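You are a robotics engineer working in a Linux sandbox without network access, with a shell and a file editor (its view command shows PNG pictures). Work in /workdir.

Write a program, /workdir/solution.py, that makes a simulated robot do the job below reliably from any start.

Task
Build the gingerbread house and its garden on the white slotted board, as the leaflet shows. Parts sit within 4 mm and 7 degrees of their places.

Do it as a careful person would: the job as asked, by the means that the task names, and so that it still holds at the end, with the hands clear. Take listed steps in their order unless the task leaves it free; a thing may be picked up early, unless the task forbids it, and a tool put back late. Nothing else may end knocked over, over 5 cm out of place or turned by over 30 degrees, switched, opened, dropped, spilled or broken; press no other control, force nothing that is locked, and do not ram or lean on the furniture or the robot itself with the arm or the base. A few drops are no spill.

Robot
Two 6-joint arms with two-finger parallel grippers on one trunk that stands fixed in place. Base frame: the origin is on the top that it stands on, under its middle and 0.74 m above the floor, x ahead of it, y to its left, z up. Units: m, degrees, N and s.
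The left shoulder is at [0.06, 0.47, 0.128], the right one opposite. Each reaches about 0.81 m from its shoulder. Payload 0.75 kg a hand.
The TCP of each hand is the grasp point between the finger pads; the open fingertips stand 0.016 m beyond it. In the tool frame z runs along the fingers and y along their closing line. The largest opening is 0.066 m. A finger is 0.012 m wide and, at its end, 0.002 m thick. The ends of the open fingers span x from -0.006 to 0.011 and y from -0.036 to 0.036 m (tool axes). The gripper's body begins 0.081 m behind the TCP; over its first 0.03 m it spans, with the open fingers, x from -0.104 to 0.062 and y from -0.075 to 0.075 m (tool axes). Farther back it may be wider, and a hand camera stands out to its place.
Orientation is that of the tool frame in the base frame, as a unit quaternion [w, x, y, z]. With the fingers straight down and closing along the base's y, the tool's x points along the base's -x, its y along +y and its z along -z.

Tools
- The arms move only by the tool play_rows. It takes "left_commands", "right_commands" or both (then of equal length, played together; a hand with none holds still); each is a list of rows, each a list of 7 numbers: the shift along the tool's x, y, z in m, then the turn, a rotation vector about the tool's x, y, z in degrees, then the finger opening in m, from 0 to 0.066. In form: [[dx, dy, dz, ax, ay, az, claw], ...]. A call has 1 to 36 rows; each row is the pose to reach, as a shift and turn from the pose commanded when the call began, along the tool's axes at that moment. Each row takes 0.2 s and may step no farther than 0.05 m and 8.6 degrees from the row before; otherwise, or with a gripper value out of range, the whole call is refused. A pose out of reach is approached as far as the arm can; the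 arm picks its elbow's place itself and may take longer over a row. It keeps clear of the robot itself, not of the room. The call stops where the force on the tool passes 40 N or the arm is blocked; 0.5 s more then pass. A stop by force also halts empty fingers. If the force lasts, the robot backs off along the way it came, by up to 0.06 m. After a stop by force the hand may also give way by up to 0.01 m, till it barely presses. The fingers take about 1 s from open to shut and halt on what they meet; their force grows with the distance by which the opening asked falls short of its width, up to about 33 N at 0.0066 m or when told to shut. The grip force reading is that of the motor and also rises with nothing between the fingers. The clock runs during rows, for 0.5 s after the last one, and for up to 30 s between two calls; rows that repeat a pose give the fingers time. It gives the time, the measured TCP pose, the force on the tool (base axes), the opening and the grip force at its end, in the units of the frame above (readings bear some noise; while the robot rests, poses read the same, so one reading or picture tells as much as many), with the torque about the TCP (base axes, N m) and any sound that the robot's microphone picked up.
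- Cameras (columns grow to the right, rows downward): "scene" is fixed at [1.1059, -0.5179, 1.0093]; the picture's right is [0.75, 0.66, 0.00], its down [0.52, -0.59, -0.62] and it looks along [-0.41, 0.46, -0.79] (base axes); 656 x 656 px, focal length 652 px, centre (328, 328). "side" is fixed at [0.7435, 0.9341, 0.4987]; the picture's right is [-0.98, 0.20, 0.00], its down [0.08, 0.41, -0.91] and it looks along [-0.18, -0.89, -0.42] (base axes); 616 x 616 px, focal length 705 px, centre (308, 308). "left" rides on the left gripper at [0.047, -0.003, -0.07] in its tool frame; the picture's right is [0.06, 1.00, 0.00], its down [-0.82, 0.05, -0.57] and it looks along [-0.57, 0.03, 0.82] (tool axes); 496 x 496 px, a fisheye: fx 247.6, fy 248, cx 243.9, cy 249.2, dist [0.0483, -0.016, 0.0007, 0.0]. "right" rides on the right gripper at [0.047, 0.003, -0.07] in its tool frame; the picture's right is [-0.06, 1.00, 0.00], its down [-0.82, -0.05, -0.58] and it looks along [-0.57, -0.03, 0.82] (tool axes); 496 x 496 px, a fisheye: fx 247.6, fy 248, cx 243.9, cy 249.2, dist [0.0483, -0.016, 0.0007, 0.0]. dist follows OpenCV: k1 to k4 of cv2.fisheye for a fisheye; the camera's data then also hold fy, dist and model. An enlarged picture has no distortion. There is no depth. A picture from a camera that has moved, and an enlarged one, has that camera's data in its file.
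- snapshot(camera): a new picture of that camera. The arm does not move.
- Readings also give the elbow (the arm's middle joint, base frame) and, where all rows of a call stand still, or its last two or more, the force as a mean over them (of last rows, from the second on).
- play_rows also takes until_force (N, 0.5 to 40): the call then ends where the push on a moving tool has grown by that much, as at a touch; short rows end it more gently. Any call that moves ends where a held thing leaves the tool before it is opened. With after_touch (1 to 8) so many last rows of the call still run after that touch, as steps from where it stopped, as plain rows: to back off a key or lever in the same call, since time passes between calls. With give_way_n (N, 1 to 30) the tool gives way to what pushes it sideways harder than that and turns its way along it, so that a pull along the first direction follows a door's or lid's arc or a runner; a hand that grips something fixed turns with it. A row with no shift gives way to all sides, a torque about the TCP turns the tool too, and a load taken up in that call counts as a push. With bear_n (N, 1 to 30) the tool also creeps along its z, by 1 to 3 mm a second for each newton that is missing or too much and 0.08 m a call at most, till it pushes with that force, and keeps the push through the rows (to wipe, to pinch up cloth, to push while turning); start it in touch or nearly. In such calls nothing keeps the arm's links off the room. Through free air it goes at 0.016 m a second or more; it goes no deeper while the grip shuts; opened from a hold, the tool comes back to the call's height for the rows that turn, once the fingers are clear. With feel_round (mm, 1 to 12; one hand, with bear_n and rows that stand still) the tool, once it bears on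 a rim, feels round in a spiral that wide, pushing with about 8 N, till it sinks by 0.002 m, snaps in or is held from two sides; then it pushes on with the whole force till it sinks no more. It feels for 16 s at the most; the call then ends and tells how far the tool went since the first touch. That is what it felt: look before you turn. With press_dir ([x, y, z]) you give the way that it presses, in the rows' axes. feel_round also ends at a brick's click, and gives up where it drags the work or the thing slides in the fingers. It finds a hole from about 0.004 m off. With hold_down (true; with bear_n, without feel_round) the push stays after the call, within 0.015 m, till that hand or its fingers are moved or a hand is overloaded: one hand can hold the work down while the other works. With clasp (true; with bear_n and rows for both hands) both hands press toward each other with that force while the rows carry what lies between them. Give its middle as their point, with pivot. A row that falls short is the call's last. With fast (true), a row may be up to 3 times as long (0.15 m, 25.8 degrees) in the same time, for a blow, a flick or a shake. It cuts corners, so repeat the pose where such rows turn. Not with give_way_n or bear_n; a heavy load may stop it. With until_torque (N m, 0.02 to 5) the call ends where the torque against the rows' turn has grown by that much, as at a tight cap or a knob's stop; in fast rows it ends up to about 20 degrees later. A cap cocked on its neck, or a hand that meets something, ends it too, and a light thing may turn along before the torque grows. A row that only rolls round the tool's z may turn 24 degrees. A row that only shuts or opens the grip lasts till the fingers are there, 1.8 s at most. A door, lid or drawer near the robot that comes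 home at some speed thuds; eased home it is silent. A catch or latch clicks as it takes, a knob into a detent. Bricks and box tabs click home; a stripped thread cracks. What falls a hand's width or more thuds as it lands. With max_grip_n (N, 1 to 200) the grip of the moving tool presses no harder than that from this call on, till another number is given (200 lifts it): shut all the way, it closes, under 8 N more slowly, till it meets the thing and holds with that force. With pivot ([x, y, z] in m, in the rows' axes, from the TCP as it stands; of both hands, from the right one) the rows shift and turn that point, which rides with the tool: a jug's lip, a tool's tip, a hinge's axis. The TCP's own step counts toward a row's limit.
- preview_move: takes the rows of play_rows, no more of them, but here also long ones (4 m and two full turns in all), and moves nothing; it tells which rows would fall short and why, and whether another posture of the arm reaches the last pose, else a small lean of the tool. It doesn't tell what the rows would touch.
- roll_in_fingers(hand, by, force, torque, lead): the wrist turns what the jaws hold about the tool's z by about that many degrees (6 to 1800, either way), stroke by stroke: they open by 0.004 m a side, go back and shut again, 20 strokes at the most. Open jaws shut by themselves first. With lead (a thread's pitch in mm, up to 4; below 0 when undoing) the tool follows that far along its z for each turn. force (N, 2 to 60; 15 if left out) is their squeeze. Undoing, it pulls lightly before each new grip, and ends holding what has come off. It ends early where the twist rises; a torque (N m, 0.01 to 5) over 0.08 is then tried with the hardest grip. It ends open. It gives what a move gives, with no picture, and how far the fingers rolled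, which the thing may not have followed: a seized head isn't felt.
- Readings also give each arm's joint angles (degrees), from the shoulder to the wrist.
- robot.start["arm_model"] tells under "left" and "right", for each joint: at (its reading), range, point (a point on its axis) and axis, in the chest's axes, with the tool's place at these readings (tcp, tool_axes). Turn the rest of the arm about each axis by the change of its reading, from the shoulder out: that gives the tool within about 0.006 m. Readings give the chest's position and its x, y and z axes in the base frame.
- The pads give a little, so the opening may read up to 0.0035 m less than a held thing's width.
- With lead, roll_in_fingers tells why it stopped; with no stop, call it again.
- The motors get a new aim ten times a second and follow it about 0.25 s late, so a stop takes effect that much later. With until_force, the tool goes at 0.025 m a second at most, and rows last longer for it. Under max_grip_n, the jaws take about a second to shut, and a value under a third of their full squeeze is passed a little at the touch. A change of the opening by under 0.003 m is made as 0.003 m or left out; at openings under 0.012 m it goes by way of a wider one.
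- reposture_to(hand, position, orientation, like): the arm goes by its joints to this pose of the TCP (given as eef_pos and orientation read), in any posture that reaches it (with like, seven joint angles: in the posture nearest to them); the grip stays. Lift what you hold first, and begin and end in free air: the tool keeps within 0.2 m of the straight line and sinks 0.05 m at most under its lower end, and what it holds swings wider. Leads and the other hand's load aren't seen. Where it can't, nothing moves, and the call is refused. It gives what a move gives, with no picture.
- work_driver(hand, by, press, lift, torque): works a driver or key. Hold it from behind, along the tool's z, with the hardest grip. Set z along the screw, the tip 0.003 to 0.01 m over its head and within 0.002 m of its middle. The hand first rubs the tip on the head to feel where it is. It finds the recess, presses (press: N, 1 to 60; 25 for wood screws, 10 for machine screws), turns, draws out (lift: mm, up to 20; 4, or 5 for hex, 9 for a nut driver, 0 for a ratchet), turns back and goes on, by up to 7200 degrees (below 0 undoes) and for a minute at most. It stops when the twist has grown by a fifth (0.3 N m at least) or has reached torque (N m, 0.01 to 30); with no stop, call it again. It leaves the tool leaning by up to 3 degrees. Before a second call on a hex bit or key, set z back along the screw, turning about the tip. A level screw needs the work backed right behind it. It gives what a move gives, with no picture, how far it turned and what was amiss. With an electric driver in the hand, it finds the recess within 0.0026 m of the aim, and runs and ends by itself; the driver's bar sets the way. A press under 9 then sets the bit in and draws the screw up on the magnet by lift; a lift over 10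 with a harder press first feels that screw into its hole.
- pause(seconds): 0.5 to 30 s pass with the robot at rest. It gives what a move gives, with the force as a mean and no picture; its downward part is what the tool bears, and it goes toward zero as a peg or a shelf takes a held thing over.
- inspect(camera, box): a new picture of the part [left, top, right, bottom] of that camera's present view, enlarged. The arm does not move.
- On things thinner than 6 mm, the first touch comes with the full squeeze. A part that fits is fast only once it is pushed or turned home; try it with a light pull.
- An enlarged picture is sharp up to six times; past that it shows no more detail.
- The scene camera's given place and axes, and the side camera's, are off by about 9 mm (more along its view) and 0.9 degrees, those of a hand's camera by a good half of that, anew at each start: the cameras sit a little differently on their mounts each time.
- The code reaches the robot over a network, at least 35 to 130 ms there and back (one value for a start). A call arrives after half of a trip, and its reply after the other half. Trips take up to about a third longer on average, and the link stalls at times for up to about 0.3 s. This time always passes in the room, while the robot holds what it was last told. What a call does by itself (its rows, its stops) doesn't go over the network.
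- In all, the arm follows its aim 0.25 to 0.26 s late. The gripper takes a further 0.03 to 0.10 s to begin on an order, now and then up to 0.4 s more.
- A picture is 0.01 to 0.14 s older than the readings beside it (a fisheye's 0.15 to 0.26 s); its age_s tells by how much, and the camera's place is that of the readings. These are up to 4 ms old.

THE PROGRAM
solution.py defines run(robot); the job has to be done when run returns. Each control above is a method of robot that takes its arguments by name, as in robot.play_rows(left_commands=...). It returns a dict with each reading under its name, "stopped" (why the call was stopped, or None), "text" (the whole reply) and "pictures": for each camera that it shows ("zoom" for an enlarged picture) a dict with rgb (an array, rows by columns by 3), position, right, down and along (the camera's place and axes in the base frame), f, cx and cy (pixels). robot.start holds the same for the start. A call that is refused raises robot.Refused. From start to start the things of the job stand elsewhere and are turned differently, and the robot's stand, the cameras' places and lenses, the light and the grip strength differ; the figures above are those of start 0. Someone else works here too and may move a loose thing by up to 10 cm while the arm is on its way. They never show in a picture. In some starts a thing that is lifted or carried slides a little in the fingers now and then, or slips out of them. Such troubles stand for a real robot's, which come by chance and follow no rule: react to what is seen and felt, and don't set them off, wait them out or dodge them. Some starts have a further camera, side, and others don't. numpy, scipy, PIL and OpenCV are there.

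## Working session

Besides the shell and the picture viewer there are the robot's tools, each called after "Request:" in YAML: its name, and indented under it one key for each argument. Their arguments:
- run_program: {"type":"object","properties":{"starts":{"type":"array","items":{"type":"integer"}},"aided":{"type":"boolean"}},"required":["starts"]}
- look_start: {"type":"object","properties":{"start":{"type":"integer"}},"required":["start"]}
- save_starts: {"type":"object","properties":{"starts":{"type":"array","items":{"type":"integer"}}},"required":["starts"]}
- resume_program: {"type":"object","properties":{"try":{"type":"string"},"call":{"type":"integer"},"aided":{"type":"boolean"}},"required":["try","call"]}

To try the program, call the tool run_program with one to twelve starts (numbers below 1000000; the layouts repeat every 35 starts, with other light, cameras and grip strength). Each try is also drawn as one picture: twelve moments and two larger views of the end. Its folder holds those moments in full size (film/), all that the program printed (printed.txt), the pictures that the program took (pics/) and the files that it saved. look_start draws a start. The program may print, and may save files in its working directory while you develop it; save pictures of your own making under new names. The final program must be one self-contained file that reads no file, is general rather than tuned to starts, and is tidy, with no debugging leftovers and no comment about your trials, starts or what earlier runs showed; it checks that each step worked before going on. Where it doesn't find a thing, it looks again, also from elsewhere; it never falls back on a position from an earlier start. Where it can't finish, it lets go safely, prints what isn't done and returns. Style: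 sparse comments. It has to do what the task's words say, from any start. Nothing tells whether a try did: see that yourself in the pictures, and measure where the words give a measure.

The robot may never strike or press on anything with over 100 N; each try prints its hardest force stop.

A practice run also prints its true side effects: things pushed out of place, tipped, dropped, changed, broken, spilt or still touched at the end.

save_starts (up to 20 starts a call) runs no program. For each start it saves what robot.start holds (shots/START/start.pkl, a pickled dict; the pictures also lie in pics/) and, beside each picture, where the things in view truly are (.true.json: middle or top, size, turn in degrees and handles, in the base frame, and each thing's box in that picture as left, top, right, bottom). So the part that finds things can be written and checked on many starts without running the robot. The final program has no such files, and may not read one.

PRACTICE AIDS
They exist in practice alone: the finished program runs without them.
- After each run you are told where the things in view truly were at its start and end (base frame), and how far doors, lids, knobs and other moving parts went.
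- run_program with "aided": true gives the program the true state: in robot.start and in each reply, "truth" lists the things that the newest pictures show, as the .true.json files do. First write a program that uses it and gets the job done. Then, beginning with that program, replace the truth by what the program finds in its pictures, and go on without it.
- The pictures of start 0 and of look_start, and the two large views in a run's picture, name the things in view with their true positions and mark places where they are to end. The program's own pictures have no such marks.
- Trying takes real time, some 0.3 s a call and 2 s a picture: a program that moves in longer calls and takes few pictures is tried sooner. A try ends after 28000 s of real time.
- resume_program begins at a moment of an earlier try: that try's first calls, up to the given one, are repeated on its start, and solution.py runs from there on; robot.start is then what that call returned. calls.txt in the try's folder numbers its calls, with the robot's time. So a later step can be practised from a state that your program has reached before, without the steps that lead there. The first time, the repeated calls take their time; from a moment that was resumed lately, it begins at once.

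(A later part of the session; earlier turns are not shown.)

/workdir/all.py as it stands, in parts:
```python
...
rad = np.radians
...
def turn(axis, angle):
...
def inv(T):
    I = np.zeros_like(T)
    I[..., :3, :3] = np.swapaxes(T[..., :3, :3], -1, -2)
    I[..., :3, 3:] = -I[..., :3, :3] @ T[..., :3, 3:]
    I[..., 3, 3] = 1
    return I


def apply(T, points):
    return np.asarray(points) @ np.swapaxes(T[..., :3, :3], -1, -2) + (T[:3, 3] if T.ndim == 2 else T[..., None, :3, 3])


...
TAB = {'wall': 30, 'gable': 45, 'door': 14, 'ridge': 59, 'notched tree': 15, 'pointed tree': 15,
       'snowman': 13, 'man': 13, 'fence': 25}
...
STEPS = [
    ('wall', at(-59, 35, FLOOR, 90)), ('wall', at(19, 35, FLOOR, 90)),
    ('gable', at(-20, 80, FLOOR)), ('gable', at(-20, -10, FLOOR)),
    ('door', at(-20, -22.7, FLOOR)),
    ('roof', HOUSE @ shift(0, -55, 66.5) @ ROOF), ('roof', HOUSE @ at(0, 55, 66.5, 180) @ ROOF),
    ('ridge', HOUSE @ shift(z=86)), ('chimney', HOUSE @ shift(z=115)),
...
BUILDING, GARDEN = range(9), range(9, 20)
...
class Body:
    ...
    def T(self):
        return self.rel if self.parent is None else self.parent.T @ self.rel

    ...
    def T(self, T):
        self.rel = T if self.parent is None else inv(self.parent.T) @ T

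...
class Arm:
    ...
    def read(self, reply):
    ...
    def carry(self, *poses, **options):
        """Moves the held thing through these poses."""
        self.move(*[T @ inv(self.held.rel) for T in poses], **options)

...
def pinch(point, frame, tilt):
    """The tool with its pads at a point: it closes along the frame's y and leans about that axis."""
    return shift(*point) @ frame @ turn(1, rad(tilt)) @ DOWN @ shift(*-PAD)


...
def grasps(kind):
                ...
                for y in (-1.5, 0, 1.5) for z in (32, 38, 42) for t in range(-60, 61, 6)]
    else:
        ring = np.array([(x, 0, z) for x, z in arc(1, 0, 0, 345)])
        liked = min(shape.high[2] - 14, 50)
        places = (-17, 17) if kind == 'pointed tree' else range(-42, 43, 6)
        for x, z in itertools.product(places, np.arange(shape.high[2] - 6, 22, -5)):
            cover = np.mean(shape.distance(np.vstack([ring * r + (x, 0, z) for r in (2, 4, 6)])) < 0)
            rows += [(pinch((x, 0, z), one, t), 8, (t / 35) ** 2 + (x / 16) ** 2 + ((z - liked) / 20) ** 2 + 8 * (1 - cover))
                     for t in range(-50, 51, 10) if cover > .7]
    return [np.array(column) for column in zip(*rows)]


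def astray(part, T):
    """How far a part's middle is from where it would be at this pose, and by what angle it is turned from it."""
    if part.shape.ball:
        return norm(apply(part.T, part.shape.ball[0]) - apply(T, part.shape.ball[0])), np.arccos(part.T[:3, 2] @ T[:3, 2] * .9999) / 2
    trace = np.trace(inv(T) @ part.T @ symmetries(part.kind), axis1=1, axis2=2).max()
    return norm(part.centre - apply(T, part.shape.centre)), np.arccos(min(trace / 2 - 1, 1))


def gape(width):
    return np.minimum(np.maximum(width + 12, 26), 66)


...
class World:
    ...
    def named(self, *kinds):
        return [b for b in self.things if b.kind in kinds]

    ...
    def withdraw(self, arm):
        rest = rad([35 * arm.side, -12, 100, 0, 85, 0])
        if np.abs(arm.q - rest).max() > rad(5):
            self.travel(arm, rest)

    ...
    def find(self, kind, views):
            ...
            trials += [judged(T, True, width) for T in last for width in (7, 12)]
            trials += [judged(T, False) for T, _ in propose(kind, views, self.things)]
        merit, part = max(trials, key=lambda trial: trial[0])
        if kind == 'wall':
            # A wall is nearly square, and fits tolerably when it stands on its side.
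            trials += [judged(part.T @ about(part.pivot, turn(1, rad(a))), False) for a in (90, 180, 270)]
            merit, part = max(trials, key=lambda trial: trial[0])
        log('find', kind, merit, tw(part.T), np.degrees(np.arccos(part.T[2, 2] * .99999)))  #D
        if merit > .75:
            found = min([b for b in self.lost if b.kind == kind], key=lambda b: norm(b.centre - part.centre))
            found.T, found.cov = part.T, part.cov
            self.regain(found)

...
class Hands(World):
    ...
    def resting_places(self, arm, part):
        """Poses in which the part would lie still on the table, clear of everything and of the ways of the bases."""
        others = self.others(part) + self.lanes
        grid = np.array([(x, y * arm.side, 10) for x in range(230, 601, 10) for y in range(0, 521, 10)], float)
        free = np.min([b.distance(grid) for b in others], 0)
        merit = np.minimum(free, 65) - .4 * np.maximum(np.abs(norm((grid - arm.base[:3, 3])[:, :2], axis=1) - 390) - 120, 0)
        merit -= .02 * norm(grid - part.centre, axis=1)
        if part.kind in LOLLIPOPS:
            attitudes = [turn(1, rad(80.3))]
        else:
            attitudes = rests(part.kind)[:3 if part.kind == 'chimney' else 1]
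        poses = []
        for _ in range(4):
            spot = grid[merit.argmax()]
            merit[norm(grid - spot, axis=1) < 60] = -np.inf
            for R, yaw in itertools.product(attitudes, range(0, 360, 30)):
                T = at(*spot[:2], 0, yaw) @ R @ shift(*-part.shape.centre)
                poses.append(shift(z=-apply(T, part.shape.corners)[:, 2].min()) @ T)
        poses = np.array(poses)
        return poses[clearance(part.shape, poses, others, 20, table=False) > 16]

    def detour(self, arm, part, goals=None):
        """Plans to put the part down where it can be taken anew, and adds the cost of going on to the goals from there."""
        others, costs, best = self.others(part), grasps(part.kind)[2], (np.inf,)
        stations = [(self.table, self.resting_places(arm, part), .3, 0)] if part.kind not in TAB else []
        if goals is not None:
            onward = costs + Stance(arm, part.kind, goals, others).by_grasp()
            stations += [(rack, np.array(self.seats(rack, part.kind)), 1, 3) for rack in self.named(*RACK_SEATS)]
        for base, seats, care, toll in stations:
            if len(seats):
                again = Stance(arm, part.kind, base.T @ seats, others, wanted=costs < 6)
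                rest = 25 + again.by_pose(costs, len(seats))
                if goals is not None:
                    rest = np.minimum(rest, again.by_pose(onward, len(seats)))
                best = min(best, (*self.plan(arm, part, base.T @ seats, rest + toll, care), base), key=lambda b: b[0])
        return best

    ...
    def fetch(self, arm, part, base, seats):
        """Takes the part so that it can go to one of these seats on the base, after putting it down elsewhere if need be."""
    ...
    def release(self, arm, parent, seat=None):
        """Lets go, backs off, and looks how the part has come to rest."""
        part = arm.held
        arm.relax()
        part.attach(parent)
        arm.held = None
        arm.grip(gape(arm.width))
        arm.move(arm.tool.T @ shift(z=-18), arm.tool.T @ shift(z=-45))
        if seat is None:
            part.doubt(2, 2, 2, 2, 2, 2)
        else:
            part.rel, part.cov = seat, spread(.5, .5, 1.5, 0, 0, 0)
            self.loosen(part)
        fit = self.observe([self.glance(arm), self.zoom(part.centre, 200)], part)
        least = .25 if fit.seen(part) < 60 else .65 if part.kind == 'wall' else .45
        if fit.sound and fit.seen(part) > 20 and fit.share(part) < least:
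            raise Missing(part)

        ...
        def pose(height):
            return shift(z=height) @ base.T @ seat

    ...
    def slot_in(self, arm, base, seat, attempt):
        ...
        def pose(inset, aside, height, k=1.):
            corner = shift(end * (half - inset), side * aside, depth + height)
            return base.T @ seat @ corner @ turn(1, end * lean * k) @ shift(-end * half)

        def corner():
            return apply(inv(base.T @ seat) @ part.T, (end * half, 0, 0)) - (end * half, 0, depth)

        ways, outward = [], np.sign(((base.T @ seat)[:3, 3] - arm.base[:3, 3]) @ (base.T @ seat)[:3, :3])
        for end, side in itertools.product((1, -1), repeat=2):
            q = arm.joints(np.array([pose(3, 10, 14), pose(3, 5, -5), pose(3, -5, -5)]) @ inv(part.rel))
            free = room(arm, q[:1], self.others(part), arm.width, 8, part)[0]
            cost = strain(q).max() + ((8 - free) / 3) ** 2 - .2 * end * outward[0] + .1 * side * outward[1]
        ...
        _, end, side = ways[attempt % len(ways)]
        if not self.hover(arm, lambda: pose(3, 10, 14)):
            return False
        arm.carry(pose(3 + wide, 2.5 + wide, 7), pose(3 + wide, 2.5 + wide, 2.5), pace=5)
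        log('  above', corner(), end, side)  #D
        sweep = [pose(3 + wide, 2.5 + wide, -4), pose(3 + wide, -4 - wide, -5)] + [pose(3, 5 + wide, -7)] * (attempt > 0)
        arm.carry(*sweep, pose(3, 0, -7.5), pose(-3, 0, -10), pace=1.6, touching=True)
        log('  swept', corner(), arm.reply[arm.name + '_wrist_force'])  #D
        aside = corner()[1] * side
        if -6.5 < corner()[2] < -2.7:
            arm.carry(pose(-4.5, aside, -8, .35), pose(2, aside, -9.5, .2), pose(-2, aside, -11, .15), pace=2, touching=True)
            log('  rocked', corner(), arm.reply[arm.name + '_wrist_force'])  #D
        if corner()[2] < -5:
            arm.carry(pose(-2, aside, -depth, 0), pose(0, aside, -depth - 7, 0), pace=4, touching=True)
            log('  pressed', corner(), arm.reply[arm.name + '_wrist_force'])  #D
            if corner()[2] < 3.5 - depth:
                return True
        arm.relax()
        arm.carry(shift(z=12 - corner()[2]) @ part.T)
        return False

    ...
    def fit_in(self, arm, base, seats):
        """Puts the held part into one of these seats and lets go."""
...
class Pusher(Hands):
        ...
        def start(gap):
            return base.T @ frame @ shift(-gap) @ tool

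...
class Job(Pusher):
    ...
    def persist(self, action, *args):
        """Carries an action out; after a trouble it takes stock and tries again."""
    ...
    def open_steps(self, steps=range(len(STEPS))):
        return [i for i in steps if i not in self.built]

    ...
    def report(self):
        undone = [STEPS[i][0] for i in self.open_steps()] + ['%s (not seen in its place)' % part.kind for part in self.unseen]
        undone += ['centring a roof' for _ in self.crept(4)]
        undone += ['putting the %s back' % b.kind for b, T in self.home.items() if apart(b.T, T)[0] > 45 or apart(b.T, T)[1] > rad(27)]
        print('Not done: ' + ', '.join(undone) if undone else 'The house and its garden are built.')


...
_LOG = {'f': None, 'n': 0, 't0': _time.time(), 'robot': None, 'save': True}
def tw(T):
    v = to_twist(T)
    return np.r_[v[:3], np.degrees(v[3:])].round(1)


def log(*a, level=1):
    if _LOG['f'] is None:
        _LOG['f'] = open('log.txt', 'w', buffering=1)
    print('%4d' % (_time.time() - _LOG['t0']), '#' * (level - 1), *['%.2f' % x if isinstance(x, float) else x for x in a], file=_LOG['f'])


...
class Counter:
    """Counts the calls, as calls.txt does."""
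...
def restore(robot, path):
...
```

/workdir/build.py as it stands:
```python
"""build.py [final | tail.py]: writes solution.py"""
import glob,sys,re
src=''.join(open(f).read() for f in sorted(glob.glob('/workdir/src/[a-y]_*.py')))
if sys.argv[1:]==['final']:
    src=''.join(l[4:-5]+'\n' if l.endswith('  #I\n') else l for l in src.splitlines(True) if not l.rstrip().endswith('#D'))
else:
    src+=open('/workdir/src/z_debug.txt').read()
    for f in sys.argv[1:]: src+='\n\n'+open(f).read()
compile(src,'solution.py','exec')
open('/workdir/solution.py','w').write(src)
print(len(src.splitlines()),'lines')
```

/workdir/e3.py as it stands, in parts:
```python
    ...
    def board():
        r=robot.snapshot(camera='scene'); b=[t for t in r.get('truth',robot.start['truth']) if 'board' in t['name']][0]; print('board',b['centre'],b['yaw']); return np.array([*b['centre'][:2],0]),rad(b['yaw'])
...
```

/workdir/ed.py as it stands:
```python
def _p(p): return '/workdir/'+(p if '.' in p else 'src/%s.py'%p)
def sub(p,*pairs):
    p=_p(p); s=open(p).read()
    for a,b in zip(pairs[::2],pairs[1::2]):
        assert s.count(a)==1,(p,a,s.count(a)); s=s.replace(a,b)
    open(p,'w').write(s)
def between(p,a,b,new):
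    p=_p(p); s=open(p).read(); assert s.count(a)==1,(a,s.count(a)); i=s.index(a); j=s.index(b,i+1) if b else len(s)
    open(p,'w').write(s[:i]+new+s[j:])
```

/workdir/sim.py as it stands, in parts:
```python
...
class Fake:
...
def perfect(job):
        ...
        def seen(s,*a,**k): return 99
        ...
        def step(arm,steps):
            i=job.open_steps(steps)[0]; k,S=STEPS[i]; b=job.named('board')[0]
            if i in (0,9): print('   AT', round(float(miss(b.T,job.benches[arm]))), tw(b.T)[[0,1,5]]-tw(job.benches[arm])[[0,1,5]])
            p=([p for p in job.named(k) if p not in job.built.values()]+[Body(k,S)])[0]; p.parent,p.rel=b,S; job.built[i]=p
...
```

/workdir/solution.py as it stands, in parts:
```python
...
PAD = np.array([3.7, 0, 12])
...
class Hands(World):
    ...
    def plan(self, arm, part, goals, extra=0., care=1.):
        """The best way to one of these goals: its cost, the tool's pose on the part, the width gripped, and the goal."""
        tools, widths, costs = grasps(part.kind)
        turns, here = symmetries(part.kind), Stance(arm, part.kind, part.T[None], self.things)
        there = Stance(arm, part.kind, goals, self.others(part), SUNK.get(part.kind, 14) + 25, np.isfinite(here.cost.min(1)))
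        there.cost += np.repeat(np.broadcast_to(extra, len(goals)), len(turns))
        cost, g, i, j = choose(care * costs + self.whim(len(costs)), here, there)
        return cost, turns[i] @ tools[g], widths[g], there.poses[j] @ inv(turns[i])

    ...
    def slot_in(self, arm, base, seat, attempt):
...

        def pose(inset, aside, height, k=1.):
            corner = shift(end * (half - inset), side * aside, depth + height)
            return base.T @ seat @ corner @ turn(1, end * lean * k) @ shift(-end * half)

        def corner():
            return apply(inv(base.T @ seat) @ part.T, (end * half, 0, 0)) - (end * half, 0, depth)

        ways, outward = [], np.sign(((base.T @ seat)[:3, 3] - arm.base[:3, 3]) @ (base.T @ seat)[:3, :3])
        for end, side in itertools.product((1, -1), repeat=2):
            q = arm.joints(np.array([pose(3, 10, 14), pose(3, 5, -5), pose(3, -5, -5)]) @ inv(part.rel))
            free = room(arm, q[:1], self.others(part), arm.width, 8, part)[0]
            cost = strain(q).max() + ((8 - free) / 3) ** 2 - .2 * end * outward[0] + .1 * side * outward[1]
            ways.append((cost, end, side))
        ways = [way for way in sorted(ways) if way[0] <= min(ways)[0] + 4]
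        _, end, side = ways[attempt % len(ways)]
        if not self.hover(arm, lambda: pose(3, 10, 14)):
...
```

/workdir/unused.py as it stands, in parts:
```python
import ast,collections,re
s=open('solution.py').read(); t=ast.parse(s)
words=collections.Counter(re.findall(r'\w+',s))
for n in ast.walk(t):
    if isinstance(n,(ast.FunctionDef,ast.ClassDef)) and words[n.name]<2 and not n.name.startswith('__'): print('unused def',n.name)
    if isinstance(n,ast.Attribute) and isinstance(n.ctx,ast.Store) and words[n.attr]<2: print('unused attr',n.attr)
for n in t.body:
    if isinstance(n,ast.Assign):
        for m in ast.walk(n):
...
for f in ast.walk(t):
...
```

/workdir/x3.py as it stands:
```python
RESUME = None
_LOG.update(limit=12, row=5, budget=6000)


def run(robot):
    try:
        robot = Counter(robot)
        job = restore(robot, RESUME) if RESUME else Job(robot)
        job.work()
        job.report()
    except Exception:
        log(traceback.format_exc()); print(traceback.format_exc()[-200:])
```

```bash
cd /workdir && cat > p.py <<'EOF'
from ed import *
sub('g_hands', """        least = .25 if fit.seen(part) < 60 else .65 if part.kind == 'wall' else .45
""", """        least = .65 if part.kind == 'wall' and fit.seen(part) > 60 else .25
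""",
"""        def corner():
            return apply(inv(base.T @ seat) @ part.T, (end * half, 0, 0)) - (end * half, 0, depth)
""", """        def corner():
            return apply(inv(base.T @ seat) @ part.T, (end * half, 0, 0)) - (end * half, 0, depth)

        def jammed():
            x, _, z = corner()
            return -5 < z < -2.7 and abs(x) > 1 or -6.5 < z <= -5 and abs(x) > 5.5
""",
"""        aside = corner()[1] * side
""", """        aside, lead = corner()[1] * side, 0.
""",
"""        if corner()[2] < -5:
            arm.carry(pose(-2, aside, -depth, 0), pose(0, aside, -depth - 7, 0), pace=4, touching=True)
            log('  pressed', corner(), arm.reply[arm.name + '_wrist_force'])  #D
            if corner()[2] < 3.5 - depth:
                return True
""", """        # A part that has swung in the fingers comes upright when they are back over the middle of the slot.
        for _ in range(3):
            if jammed():
                lead = np.clip(lead + .8 * end * corner()[0], -9, 9)
                arm.carry(pose(lead - 1, aside, -9.5, 0), pace=1.6, touching=True)
                log('  steered', lead, corner(), arm.reply[arm.name + '_wrist_force'])  #D
        if corner()[2] < -5 and not jammed():
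            arm.carry(pose(.7 * lead - 2, aside, -depth, 0), pose(.4 * lead, aside, -depth - 7, 0), pace=4, touching=True)
            log('  pressed', corner(), arm.reply[arm.name + '_wrist_force'])  #D
            if corner()[2] < 3.5 - depth and abs(corner()[0]) < 8:
                return True
""",
"""            attitudes = [turn(1, rad(80.3))]
        else:
""", """            attitudes = [turn(1, rad(80.3))]
        elif part.kind == 'wall' and inverted(part):
            attitudes = [turn(1, rad(90))]
        else:
""",
""" if part.kind not in TAB else []
        if goals""", """ if part.kind not in TAB or inverted(part) else []
        if goals""")
sub('e_plan', """                     for t in range(-50, 51, 10) if cover > .7]
""", """                     for t in range(-50, 51, 10) if cover > .7]
        if kind == 'wall':
            rows += [(pinch((0, 0, z), one, t), 8, 9 + (z / 30) ** 2) for z in (24, 34) for t in (-145, -135, -125, 125, 135, 145)]
""",
"""def gape(width):""", """def inverted(part):
    return part.T[2, 2] < -.7


def gape(width):""")
sub('f_world', """        if merit > .75:
            found""", """        # Cream hardly stands out against the white board.
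        seated = any(astray(part, T)[0] < 5 for T in homes)
        if merit > (.6 if kind == 'snowman' and seated else .75):
            found""")
EOF
python3 p.py && python3 build.py x3.py && cat dev.py | head -30 && (time timeout 300 python3 - <<'EOF'
import sys,os
sys.argv=['sim.py']
exec(open('sim.py').read().split("for a in sys.argv[1:]:")[0])
job=restore(Counter(Fake(0)),'runs/038_start297/cp_trouble246.pkl')
perfect(job); job.sits=lambda p,S: astray(p,job.named('board')[0].T@S)[0]<9
print([ (tw(w.T)) for w in job.named('wall')], job.open_steps())
arm=job.arms['right']
import time
for k in range(2):
    t=time.time()
    job.step(arm,BUILDING); print(job.open_steps(), time.time()-t)
EOF
)
```

```text
2677 lines
import os
os.environ['OMP_NUM_THREADS']=os.environ['OPENBLAS_NUM_THREADS']='1'
import glob,json,pickle,time,sys
_src=''.join(open(f).read() for f in sorted(glob.glob('/workdir/src/[a-y]_*.py')))+open('/workdir/src/z_debug.txt').read()
open('/workdir/all.py','w').write(_src)
exec(compile(_src,'/workdir/all.py','exec'))
_LOG['f']=sys.stdout; _LOG['save']=False
from mont import mont
from truth import truth
def load(f):
    p=json.load(open(f[:-4]+'.json')); p['rgb']=cv2.imread(f)[...,::-1].copy(); return p
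def start(s): return pickle.load(open(f'/workdir/shots/{s}/start.pkl','rb'))
def true_world(s):
    T=truth(s); b=[t for t in T if 'board' in t['name']][0]
    board=Body('board',at(b['centre'][0]*1e3,b['centre'][1]*1e3,0,b['yaw'])); B=[board]
    for rack,(k1,k2) in (('house rack',('door','ridge')),('garden rack',('notched tree','pointed tree'))):
        P=[np.array([t for t in T if k in t['name']][0]['centre'][:2])*1e3 for k in (k1,k2)]
        Q=[dict(RACK_SEATS[rack])[k][:2,3] for k in (k1,k2)]
        yaw=np.arctan2(*(P[1]-P[0])[::-1])-np.arctan2(*(Q[1]-Q[0])[::-1]); R=turn(2,yaw)
        c=(P[0]+P[1])/2-R[:2,:2]@(Q[0]+Q[1])/2
        r=Body(rack,shift(*c)@R); B.append(r)
        B+=[Body(k,r.T@S,r) for k,S in RACK_SEATS[rack] if k in TAB]
    return B
def rpose(r,h):
    q=r[h+'_orientation']; T=shift(*np.array(r[h+'_eef_pos'])*1e3); T[:3,:3]=Rotation.from_quat([*q[1:],q[0]]).as_matrix(); return T
_s=start(0); camera_pose_rel=inv(rpose(_s,'right'))@camera_pose(_s['pictures']['right'])
def rec(run,n):
    d=pickle.load(open(glob.glob(f'/workdir/runs/{run}*/rec%03d.pkl'%n)[0],'rb')); V=[]
    for v in d['views']:
        p=dict(rgb=cv2.imdecode(v['jpg'],1)[...,::-1],f=v['f'][0],fy=v['f'][1],cx=v['c'][0]+.5,cy=v['c'][1]+.5,dist=v['dist'],model='fisheye' if v['dist'] is not None else None)
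[array([ 406.5, -233.7,    6. ,    0. ,    0. ,  176.9]), array([ 252.7, -233.2,   72.1,   -5.4, -179.8,    0.4])] [1, 2, 3, 4, 5, 6, 7, 8, 9, 10, 11, 12, 13, 14, 15, 16, 17, 18, 19]
   1  FETCH wall inf 5.76 [-36.   0.  66.] tilt 50.00
   1  ASIDE wall 5.76 table [ 260. -410.   40.] tilt 145.00 [ 0.  0. 24.]
   1  FETCH wall 2.40 inf [ 0.  0. 51.] tilt 30.00
[2, 3, 4, 5, 6, 7, 8, 9, 10, 11, 12, 13, 14, 15, 16, 17, 18, 19] 1.9663703441619873
   2  FETCH gable 0.02 inf [ 0.  0. 52.] tilt 0.00
[3, 4, 5, 6, 7, 8, 9, 10, 11, 12, 13, 14, 15, 16, 17, 18, 19] 0.7331864833831787
real	0m3.604s
user	0m3.330s
sys	0m0.160s
```

```bash
cd /workdir && cat > x9.py <<'EOF'
_LOG.update(limit=8, row=4, budget=6000)


def run(robot):
    try:
        late = robot.start['t'] > 1200
        robot = Counter(robot)
        if late:
            job = restore(robot, '/workdir/runs/038_start270/cp_step10.pkl')
            arm, board = job.arms['left'], job.named('board')[0]
            job.persist(job.step, arm, GARDEN)
            for _ in range(4):
                part = job.built[11]
                job.setbacks = 1
                job.fetch(arm, part, board, STEPS[11][1][None])
                job.fit_in(arm, board, STEPS[11][1][None])
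            job.persist(job.step, arm, GARDEN)
        else:
            job = restore(robot, '/workdir/runs/038_start297/cp_trouble246.pkl')
            arm = job.arms['right']
            job.persist(job.step, arm, BUILDING)
        job.withdraw(arm)
        job.report()
    except Exception:
        log(traceback.format_exc()); print(traceback.format_exc()[-200:])
EOF
python3 build.py x9.py; grep -n "checkpoint\|CHECK" runs/038_start270/log.txt | grep -i step10; sed -n '481p;482p' runs/038_start270/calls.txt | cut -c1-150; sed -n '246p' runs/038_start297/calls.txt | cut -c1-150
```

```text
2690 lines
909:1633  CHECKPOINT step10 call 481 cpu 118 mem ['263696', '241092'] robot t 873.00
481 873.2 s inspect
482 877.5 s play_rows
246 490.4 s inspect
```

```bash
cd /workdir && sed -i 's/> 1200/> 700/' x9.py && python3 build.py x9.py
```

```text
2690 lines
```

Request:
resume_program:
  try: "038_start297"
  call: 246

```text
start 297: the program ran to its end; ended at 569 s after 37 calls; force stops 0; side effects: none; picture: runs/039_start297/film.png
truly, at the start (base frame, m): slotted house board middle [0.53, 0.04, 0.01], turned 90.0 degrees; gingerbread wall middle [0.48, -0.353, 0.041], turned 90.0 degrees; gingerbread wall middle [0.42, -0.177, 0.041], turned 90.0 degrees; gingerbread gable middle [0.48, -0.21, 0.056], turned 90.0 degrees; gingerbread gable middle [0.42, -0.32, 0.056], turned 90.0 degrees; chocolate door biscuit middle [0.538, -0.377, 0.034], turned 90.0 degrees; gingerbread roof middle [0.631, -0.419, 0.023], turned -86.0 degrees; gingerbread roof middle [0.601, -0.187, 0.026], turned -80.0 degrees; gingerbread ridge middle [0.538, -0.2, 0.026], turned 90.0 degrees; gingerbread chimney middle [0.521, -0.419, 0.017], turned 0.0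 degrees; notched tree biscuit middle [0.44, 0.275, 0.047], turned 90.0 degrees; pointed tree biscuit middle [0.44, 0.385, 0.047], turned 90.0 degrees; gingerbread man middle [0.548, 0.33, 0.038], turned 90.0 degrees; snowman biscuit middle [0.548, 0.41, 0.037], turned 90.0 degrees; gingerbread fence middle [0.602, 0.248, 0.027], turned 90.0 degrees; gingerbread fence middle [0.602, 0.33, 0.027], turned 90.0 degrees
truly, at the end (base frame, m): slotted house board middle [0.441, -0.196, 0.01], turned 87.0 degrees; gingerbread wall middle [0.407, -0.175, 0.042], turned 177.0 degrees; gingerbread wall middle [0.403, -0.252, 0.042], turned 177.0 degrees; gingerbread gable middle [0.422, -0.449, 0.056], turned 92.0 degrees; gingerbread gable middle [0.365, -0.56, 0.056], turned 91.0 degrees; chocolate door biscuit middle [0.485, -0.615, 0.034], turned 92.0 degrees; gingerbread roof middle [0.559, -0.57, 0.026], turned -57.0 degrees; gingerbread roof middle [0.542, -0.422, 0.026], turned -78.0 degrees; gingerbread ridge middle [0.48, -0.438, 0.026], turned 92.0 degrees; gingerbread chimney middle [0.531, -0.618, 0.031], turned -57.0 degrees; notched tree biscuit middle [0.385, 0.451, 0.047], turned 88.0 degrees; pointed tree biscuit middle [0.389, 0.561, 0.047], turned 88.0 degrees; gingerbread man middle [0.495, 0.502, 0.038], turned 88.0 degrees; snowman biscuit middle [0.498, 0.582, 0.037], turned 87.0 degrees; gingerbread fence middle [0.545, 0.418, 0.027], turned 88.0 degrees; gingerbread fence middle [0.548, 0.499, 0.027], turned 87.0 degrees
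Not done: gable, gable, door, roof, roof, ridge, chimney, notched tree, pointed tree, snowman, man, blue lollipop, red lollipop, green lollipop, fence, fence, fence, fence, putting the garden rack back, putting the house rack back, putting the board back
```

Request:
resume_program:
  try: "038_start270"
  call: 481

```text
start 270: the program ran to its end; ended at 1130 s after 131 calls; force stops 0; side effects: none; picture: runs/040_start270/film.png
truly, at the start (base frame, m): slotted house board middle [0.505, 0.033, 0.01], turned 87.0 degrees; gingerbread wall middle [0.473, -0.363, 0.041], turned 94.0 degrees; gingerbread wall middle [0.401, -0.192, 0.041], turned 94.0 degrees; gingerbread gable middle [0.463, -0.221, 0.056], turned 94.0 degrees; gingerbread gable middle [0.411, -0.334, 0.056], turned 94.0 degrees; chocolate door biscuit middle [0.532, -0.384, 0.034], turned 94.0 degrees; gingerbread roof middle [0.625, -0.411, 0.025], turned 172.0 degrees; gingerbread roof middle [0.649, -0.272, 0.025], turned 112.0 degrees; gingerbread ridge middle [0.521, -0.207, 0.026], turned 94.0 degrees; gingerbread chimney middle [0.676, -0.155, 0.012], turned 8.0 degrees; notched tree biscuit middle [0.433, 0.307, 0.047], turned 90.0 degrees; pointed tree biscuit middle [0.432, 0.417, 0.047], turned 90.0 degrees; gingerbread man middle [0.541, 0.363, 0.038], turned 90.0 degrees; snowman biscuit middle [0.54, 0.443, 0.037], turned 90.0 degrees; gingerbread fence middle [0.595, 0.281, 0.027], turned 90.0 degrees; gingerbread fence middle [0.595, 0.363, 0.027], turned 90.0 degrees
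truly, at the end (base frame, m): slotted house board middle [0.433, 0.186, 0.01], turned 93.0 degrees; gingerbread wall middle [0.401, 0.126, 0.042], turned -177.0 degrees; gingerbread wall middle [0.397, 0.203, 0.042], turned -177.0 degrees; gingerbread gable middle [0.354, 0.162, 0.057], turned 93.0 degrees; gingerbread gable middle [0.444, 0.166, 0.057], turned 93.0 degrees; chocolate door biscuit middle [0.456, 0.167, 0.035], turned -87.0 degrees; gingerbread roof middle [0.396, 0.202, 0.102], turned -177.0 degrees; gingerbread roof middle [0.4, 0.127, 0.102], turned 3.0 degrees; gingerbread ridge middle [0.399, 0.165, 0.113], turned -177.0 degrees; gingerbread chimney middle [0.4, 0.165, 0.138], turned -177.0 degrees; notched tree biscuit middle [0.374, 0.278, 0.048], turned 93.0 degrees; pointed tree biscuit middle [0.374, 0.279, 0.062], turned 3.0 degrees; gingerbread man middle [0.504, 0.477, 0.038], turned 88.0 degrees; snowman biscuit middle [0.45, 0.291, 0.032], turned -88.0 degrees; gingerbread fence middle [0.555, 0.393, 0.027], turned 88.0 degrees; gingerbread fence middle [0.558, 0.475, 0.027], turned 88.0 degrees
lf.pick(arm, part, tool, width)
           ~~~~~~~~~^^^^^^^^^^^^^^^^^^^^^^^^
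  File "solution.py", line 1822, in pick
    raise Missing(part)
<run_path>.Missing: the snowman is not where it should be
```

```bash
cd /workdir && ls -t runs | head -3
```

```text
040_start270
039_start297
038_start270
```

```bash
cd /workdir && grep -v ' #' runs/040_start270/log.txt | grep -E 'FETCH|above|swept|rocked|steered|pressed|RESULT|TROUBLE|gripped|observe|find' | sed -E 's/ +/ /g' | cut -c1-140 | head -120; uptime; nproc
```

```text
 963 FETCH snowman 0.04 inf [ 0. 0. 48.] tilt 0.00
 970 observe h share 0.94 426 | snowman 0.89/51 [ 0.5 -0. 0. 0.1 0.2 -0.2] rec 1
 974 gripped 7.30 21.40 [-0.4 0.1 -0.3 0.2 -0.3 0. ]
 988 observe hs share 0.86 2262 | snowman 0.69/118 [-0.5 -0.4 1.5 -0.1 -0.9 0.3] rec 2
 991 above [3.61 1.93 2.4 ] -1 1
 999 swept [-2.33 -2.16 -5.44] [-7.7, 4.0, 5.4]
1011 rocked [-8.38 -2.2 -4.08] [-0.8, -1.4, 11.0]
1015 steered 6.70 [-6.82 -1.09 -2.69] [6.7, -7.5, 4.2]
1027 observe hs share 0.85 2248 ground 0.86 wider 1 1 3 | snowman 0.50/99 [ 7.7 0.9 0.8 0.8 -6.8 -0.3] rec 3
1038 observe hs share 0.85 2277 | snowman 0.66/112 [ 2.6 -0.3 0.8 -0.3 -5.5 -0.2] rec 4
1043 above [-4.55 4.82 2.81] 1 1
1056 swept [-1.62 -1.35 -5. ] [1.2, -0.9, 8.6]
1067 rocked [ 3.81 -4.06 -4.08] [0.4, 0.9, 13.6]
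1070 steered 3.05 [ 4.06 -4.29 -3.22] [-10.9, 7.6, 8.8]
1072 steered 6.30 [ 3.34 -4.36 -3.11] [-10.7, 9.0, 9.4]
1075 steered 8.97 [ 1.94 -5.28 -3.01] [-11.6, 7.9, 10.0]
1082 observe hs share 0.85 2258 | snowman 0.65/133 [-6.7 1.2 2. 1.6 8.5 -0.5] rec 5
1090 observe hs share 0.86 2271 | snowman 0.74/131 [-0.7 -0. 0.6 0. 0.6 0.1] rec 6
1093 above [5.27 5.2 2.72] -1 1
1102 swept [-3.8 -0.82 -6.26] [-7.2, 4.6, 5.3]
1110 rocked [-9.76 0.69 -5.01] [-4.6, -0.8, 9.0]
1114 steered 7.81 [-5.26 1.19 -2.67] [5.9, -7.1, 4.4]
1124 observe hs share 0.85 2258 ground 0.85 wider 1 5 3 | snowman 0.69/109 [ 12.7 -0.9 2.7 -1.5 -16.2 0.6] rec 7
1124 TROUBLE step Awkward('the snowman does not go in') call 528 at ['step', 'fit_in']
1136 observe s share 0.94 1059 rec 8
1140 observe ssss share 0.93 5640 rec 9
1149 observe hs share 0.89 1366 | snowman 0.62/111 [-0.2 0.3 -0.9 0. 0.5 -0.2] rec 10
1151 above [-2.97 2.74 1.84] 1 1
1156 swept [ 0.71 -0.78 -8.27] [-7.9, -5.2, 1.8]
1160 pressed [ -0.08 -2.14 -17.18] [-1.1, 0.3, 11.2]
1166 observe hs share 0.90 1426 | snowman 0.70/110 [ 0.3 -0.4 -0.4 -0.1 -0.3 0.1] rec 11
1166 RESULT snowman [ 0.3 -0.4 -0.4 -0.1 -0.3 0.1] 0
1166 FETCH snowman 0.20 inf [ 0. 0. 48.] tilt 10.00
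1171 observe h share 0.90 449 | snowman 0.76/52 [-0. -0.4 0. -0.7 -0.1 0.2] rec 12
1174 gripped 7.30 21.30 [-0.3 0.4 -0.9 -0.1 -0.1 0. ]
1186 observe hs share 0.82 2244 | snowman 0.69/110 [ 0.3 -0.3 1.5 -0. -0.8 0.3] rec 13
1190 above [3.65 2.33 2.98] -1 1
1195 swept [-1.97 -1.22 -5.53] [-7.4, 4.4, 4.4]
1203 rocked [-7.48 -2.12 -4.01] [-6.0, 2.9, 7.2]
1207 steered 5.98 [-5.62 -0.85 -2.5 ] [6.1, -7.3, 2.9]
1220 observe hs share 0.84 2221 ground 0.84 wider 1 1 3 | snowman 0.46/102 [ 3.9 0.8 0.9 0.8 -0.7 0. ] rec 14
1224 above [ 4.22 -2.1 1.77] -1 -1
1232 swept [-1.39 -1.13 -7.35] [-7.0, 5.4, 2.9]
1238 pressed [-15.01 -0.78 -10.81] [1.3, -8.6, 12.6]
1247 observe hs share 0.81 2312 ground 0.82 wider 1 5 3 | snowman 0.39/107 [ 13.2 0.1 5.9 -0.5 -17.4 1. ] rec 15
1257 observe hs share 0.84 2198 ground 0.86 wider 1 1 3 | snowman 0.37/104 [ 4.7 -0.3 3.9 -0.5 -0.7 -0.3] rec 16
1266 observe h share 0.85 561 rec 17
1269 above [-4.34 3.93 2.57] 1 1
1278 swept [-5.02 -0.66 -3.98] [4.8, -5.4, 3.8]
1286 rocked [-5.44 -1.41 -5.47] [4.3, -4.3, 10.6]
1289 pressed [-13.25 -0.74 -13.75] [2.0, -5.6, 9.9]
1302 observe hs share 0.82 2176 ground 0.84 wider 1 5 3 | snowman 0.32/107 [ 7.5 0.3 7.4 0.4 -14.6 0.5] rec 18
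1312 observe hs share 0.84 2215 ground 0.86 wider 1 5 3 | snowman 0.33/95 [ 9. -1.5 5. -1. -11.2 -1.7] rec 19
1327 observe hs share 0.79 2105 ground 0.81 wider 1 1 3 | snowman 0.31/98 [-0.7 1. 3.2 1.2 -3.3 0.7] rec 20
1334 above [4.25 4.34 4.47] -1 1
1344 swept [-5.46 -0.75 -5.48] [-4.4, 2.8, 4.2]
1355 rocked [-10.55 -0.32 -6.2 ] [-0.3, -1.4, 7.5]
1359 steered 8.44 [ 2.95 -1.09 -5.32] [5.8, -4.4, 1.1]
1363 pressed [ -0.11 -1.18 -16.33] [0.5, -2.6, 6.9]
1374 observe hs share 0.82 2265 ground 0.83 wider 1 5 3 | snowman 0.37/104 [ 3.7 1. -0.2 1.7 2.1 -1.6] rec 21
1374 RESULT snowman [ 3.7 1. -0.2 1.7 2.1 -1.6] 4
1374 FETCH snowman 0.20 inf [ 0. 0. 53.] tilt 10.00
1381 observe h share 0.80 671 ground 0.81 wider 1 20 3 | snowman 0.56/40 [ 2.3 -7.3 0.4 0.2 -0.6 -0.5] rec 22
1384 gripped 0.00 15.50 [ 0.5 1.4 1.2 -0.3 0. 0.1]
 14:39:46 up 22:08,  0 users,  load average: 0.79, 0.30, 0.16
2
```

View /workdir/runs/040_start270/film.png

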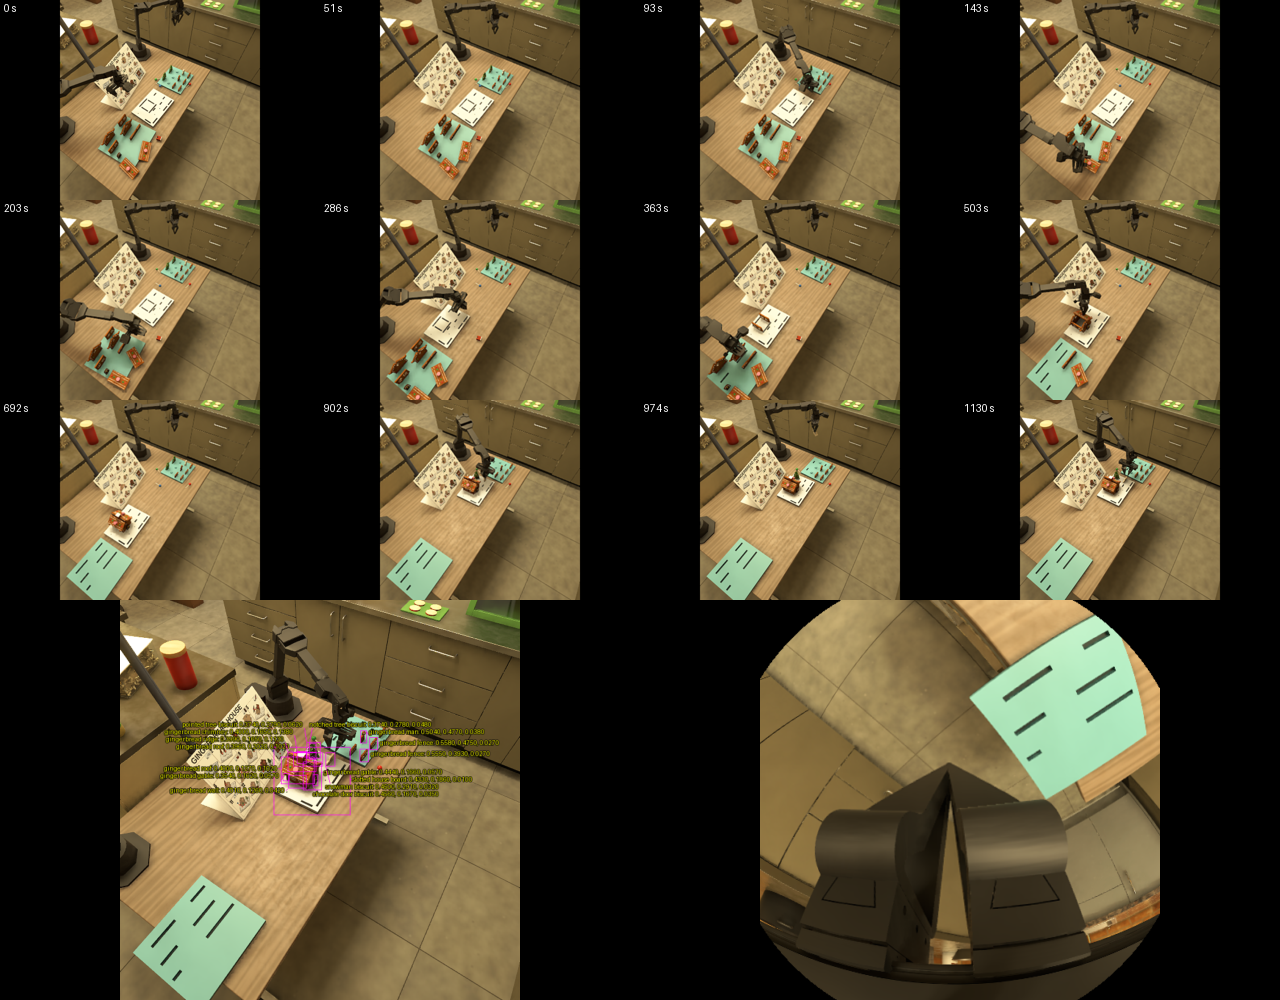

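```bash
cd /workdir && cat > p.py <<'EOF'
from ed import *
between('g_hands', "        def jammed():", "        ways, outward =", "")
between('g_hands', "        # A part that has swung in the fingers comes upright", "            log('  pressed', corner()", """        jammed = corner()[2] > -6.5 and corner()[0] * end > 5.5
        if corner()[2] < -5 and not jammed:
            arm.carry(pose(-2, aside, -depth, 0), pose(0, aside, -depth - 7, 0), pace=4, touching=True)
""")
sub('g_hands', "        aside, lead = corner()[1] * side, 0.\n", "        aside = corner()[1] * side\n",
"""        turns, here = symmetries""", """        if self.setbacks and part.kind in ('snowman', 'man'):
            # Held lower, a figure swings less in the fingers.
            costs = costs + np.abs(apply(tools, PAD[None])[:, 0, 2] - 34) / 4
        turns, here = symmetries""")
EOF
python3 p.py && timeout 100 python3 - <<'EOF'
import sys,os
sys.argv=['sim.py']
exec(open('sim.py').read().split("for a in sys.argv[1:]:")[0])
job=restore(Counter(Fake(0)),'runs/038_start270/cp_step10.pkl')
perfect(job); job.sits=lambda p,S: astray(p,job.named('board')[0].T@S)[0]<9
for k in (1,1,0):
    job.setbacks=k; job.step(job.arms['left'],GARDEN)
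print(job.open_steps())
EOF
python3 build.py final && python3 unused.py; cp solution.py final_041.py; sed -n '/def slot_in/,/def sink_in/p' solution.py | tail -24; grep -c "log(\|checkpoint\|troubled" solution.py
```

```text
   0  FETCH snowman 1.21 inf [ 0.  0. 33.] tilt 0.00
   0  FETCH man 2.49 inf [ 0.   0.  35.2] tilt 30.00
   6  FETCH blue lollipop inf 34.97 [-0.35  0.   49.53] tilt 10.00
   6  ASIDE blue lollipop 34.97 table [590.   280.     7.33] tilt 90.00 [-1.93 -0.52 51.5 ]
  10  FETCH blue lollipop inf 7.53 [-0.35  0.   49.53] tilt 10.00
  10  ASIDE blue lollipop 7.53 garden rack [451.21 561.74  35.85] tilt 60.00 [ 1.73 -0.   50.5 ]
  10  FETCH blue lollipop 0.91 inf [-0.59 -0.34 49.62] tilt 20.00
[14, 15, 16, 17, 18, 19]
2506 lines
unused def run
[(279, 147), (1673, 152), (2067, 140), (2082, 140), (2096, 139), (2107, 141), (2111, 138), (2177, 138)]
['# Colour clusters: class, then mean and spread of log(R/G), log(B/G) and log brightness.', '            r, g, b = cv2.split(np.log(cv2.GaussianBlur(np.float32(self.rgb), (0, 0), .6) + 6))', '            like[TEAL] += .6 * like[WHITE] * (g > np.log(253))']
            q = arm.joints(np.array([pose(3, 10, 14), pose(3, 5, -5), pose(3, -5, -5)]) @ inv(part.rel))
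            free = room(arm, q[:1], self.others(part), arm.width, 8, part)[0]
            cost = strain(q).max() + ((8 - free) / 3) ** 2 - .2 * end * outward[0] + .1 * side * outward[1]
            ways.append((cost, end, side))
        ways = [way for way in sorted(ways) if way[0] <= min(ways)[0] + 4]
        _, end, side = ways[attempt % len(ways)]
        if not self.hover(arm, lambda: pose(3, 10, 14)):
            return False
        arm.carry(pose(3 + wide, 2.5 + wide, 7), pose(3 + wide, 2.5 + wide, 2.5), pace=5)
        sweep = [pose(3 + wide, 2.5 + wide, -4), pose(3 + wide, -4 - wide, -5)] + [pose(3, 5 + wide, -7)] * (attempt > 0)
        arm.carry(*sweep, pose(3, 0, -7.5), pose(-3, 0, -10), pace=1.6, touching=True)
        aside = corner()[1] * side
        if -6.5 < corner()[2] < -2.7:
            arm.carry(pose(-4.5, aside, -8, .35), pose(2, aside, -9.5, .2), pose(-2, aside, -11, .15), pace=2, touching=True)
        jammed = corner()[2] > -6.5 and corner()[0] * end > 5.5
        if corner()[2] < -5 and not jammed:
            arm.carry(pose(-2, aside, -depth, 0), pose(0, aside, -depth - 7, 0), pace=4, touching=True)
            if corner()[2] < 3.5 - depth and abs(corner()[0]) < 8:
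                return True
        arm.relax()
        arm.carry(shift(z=12 - corner()[2]) @ part.T)
        return False

    def sink_in(self, arm, base, seat, attempt):
3
```

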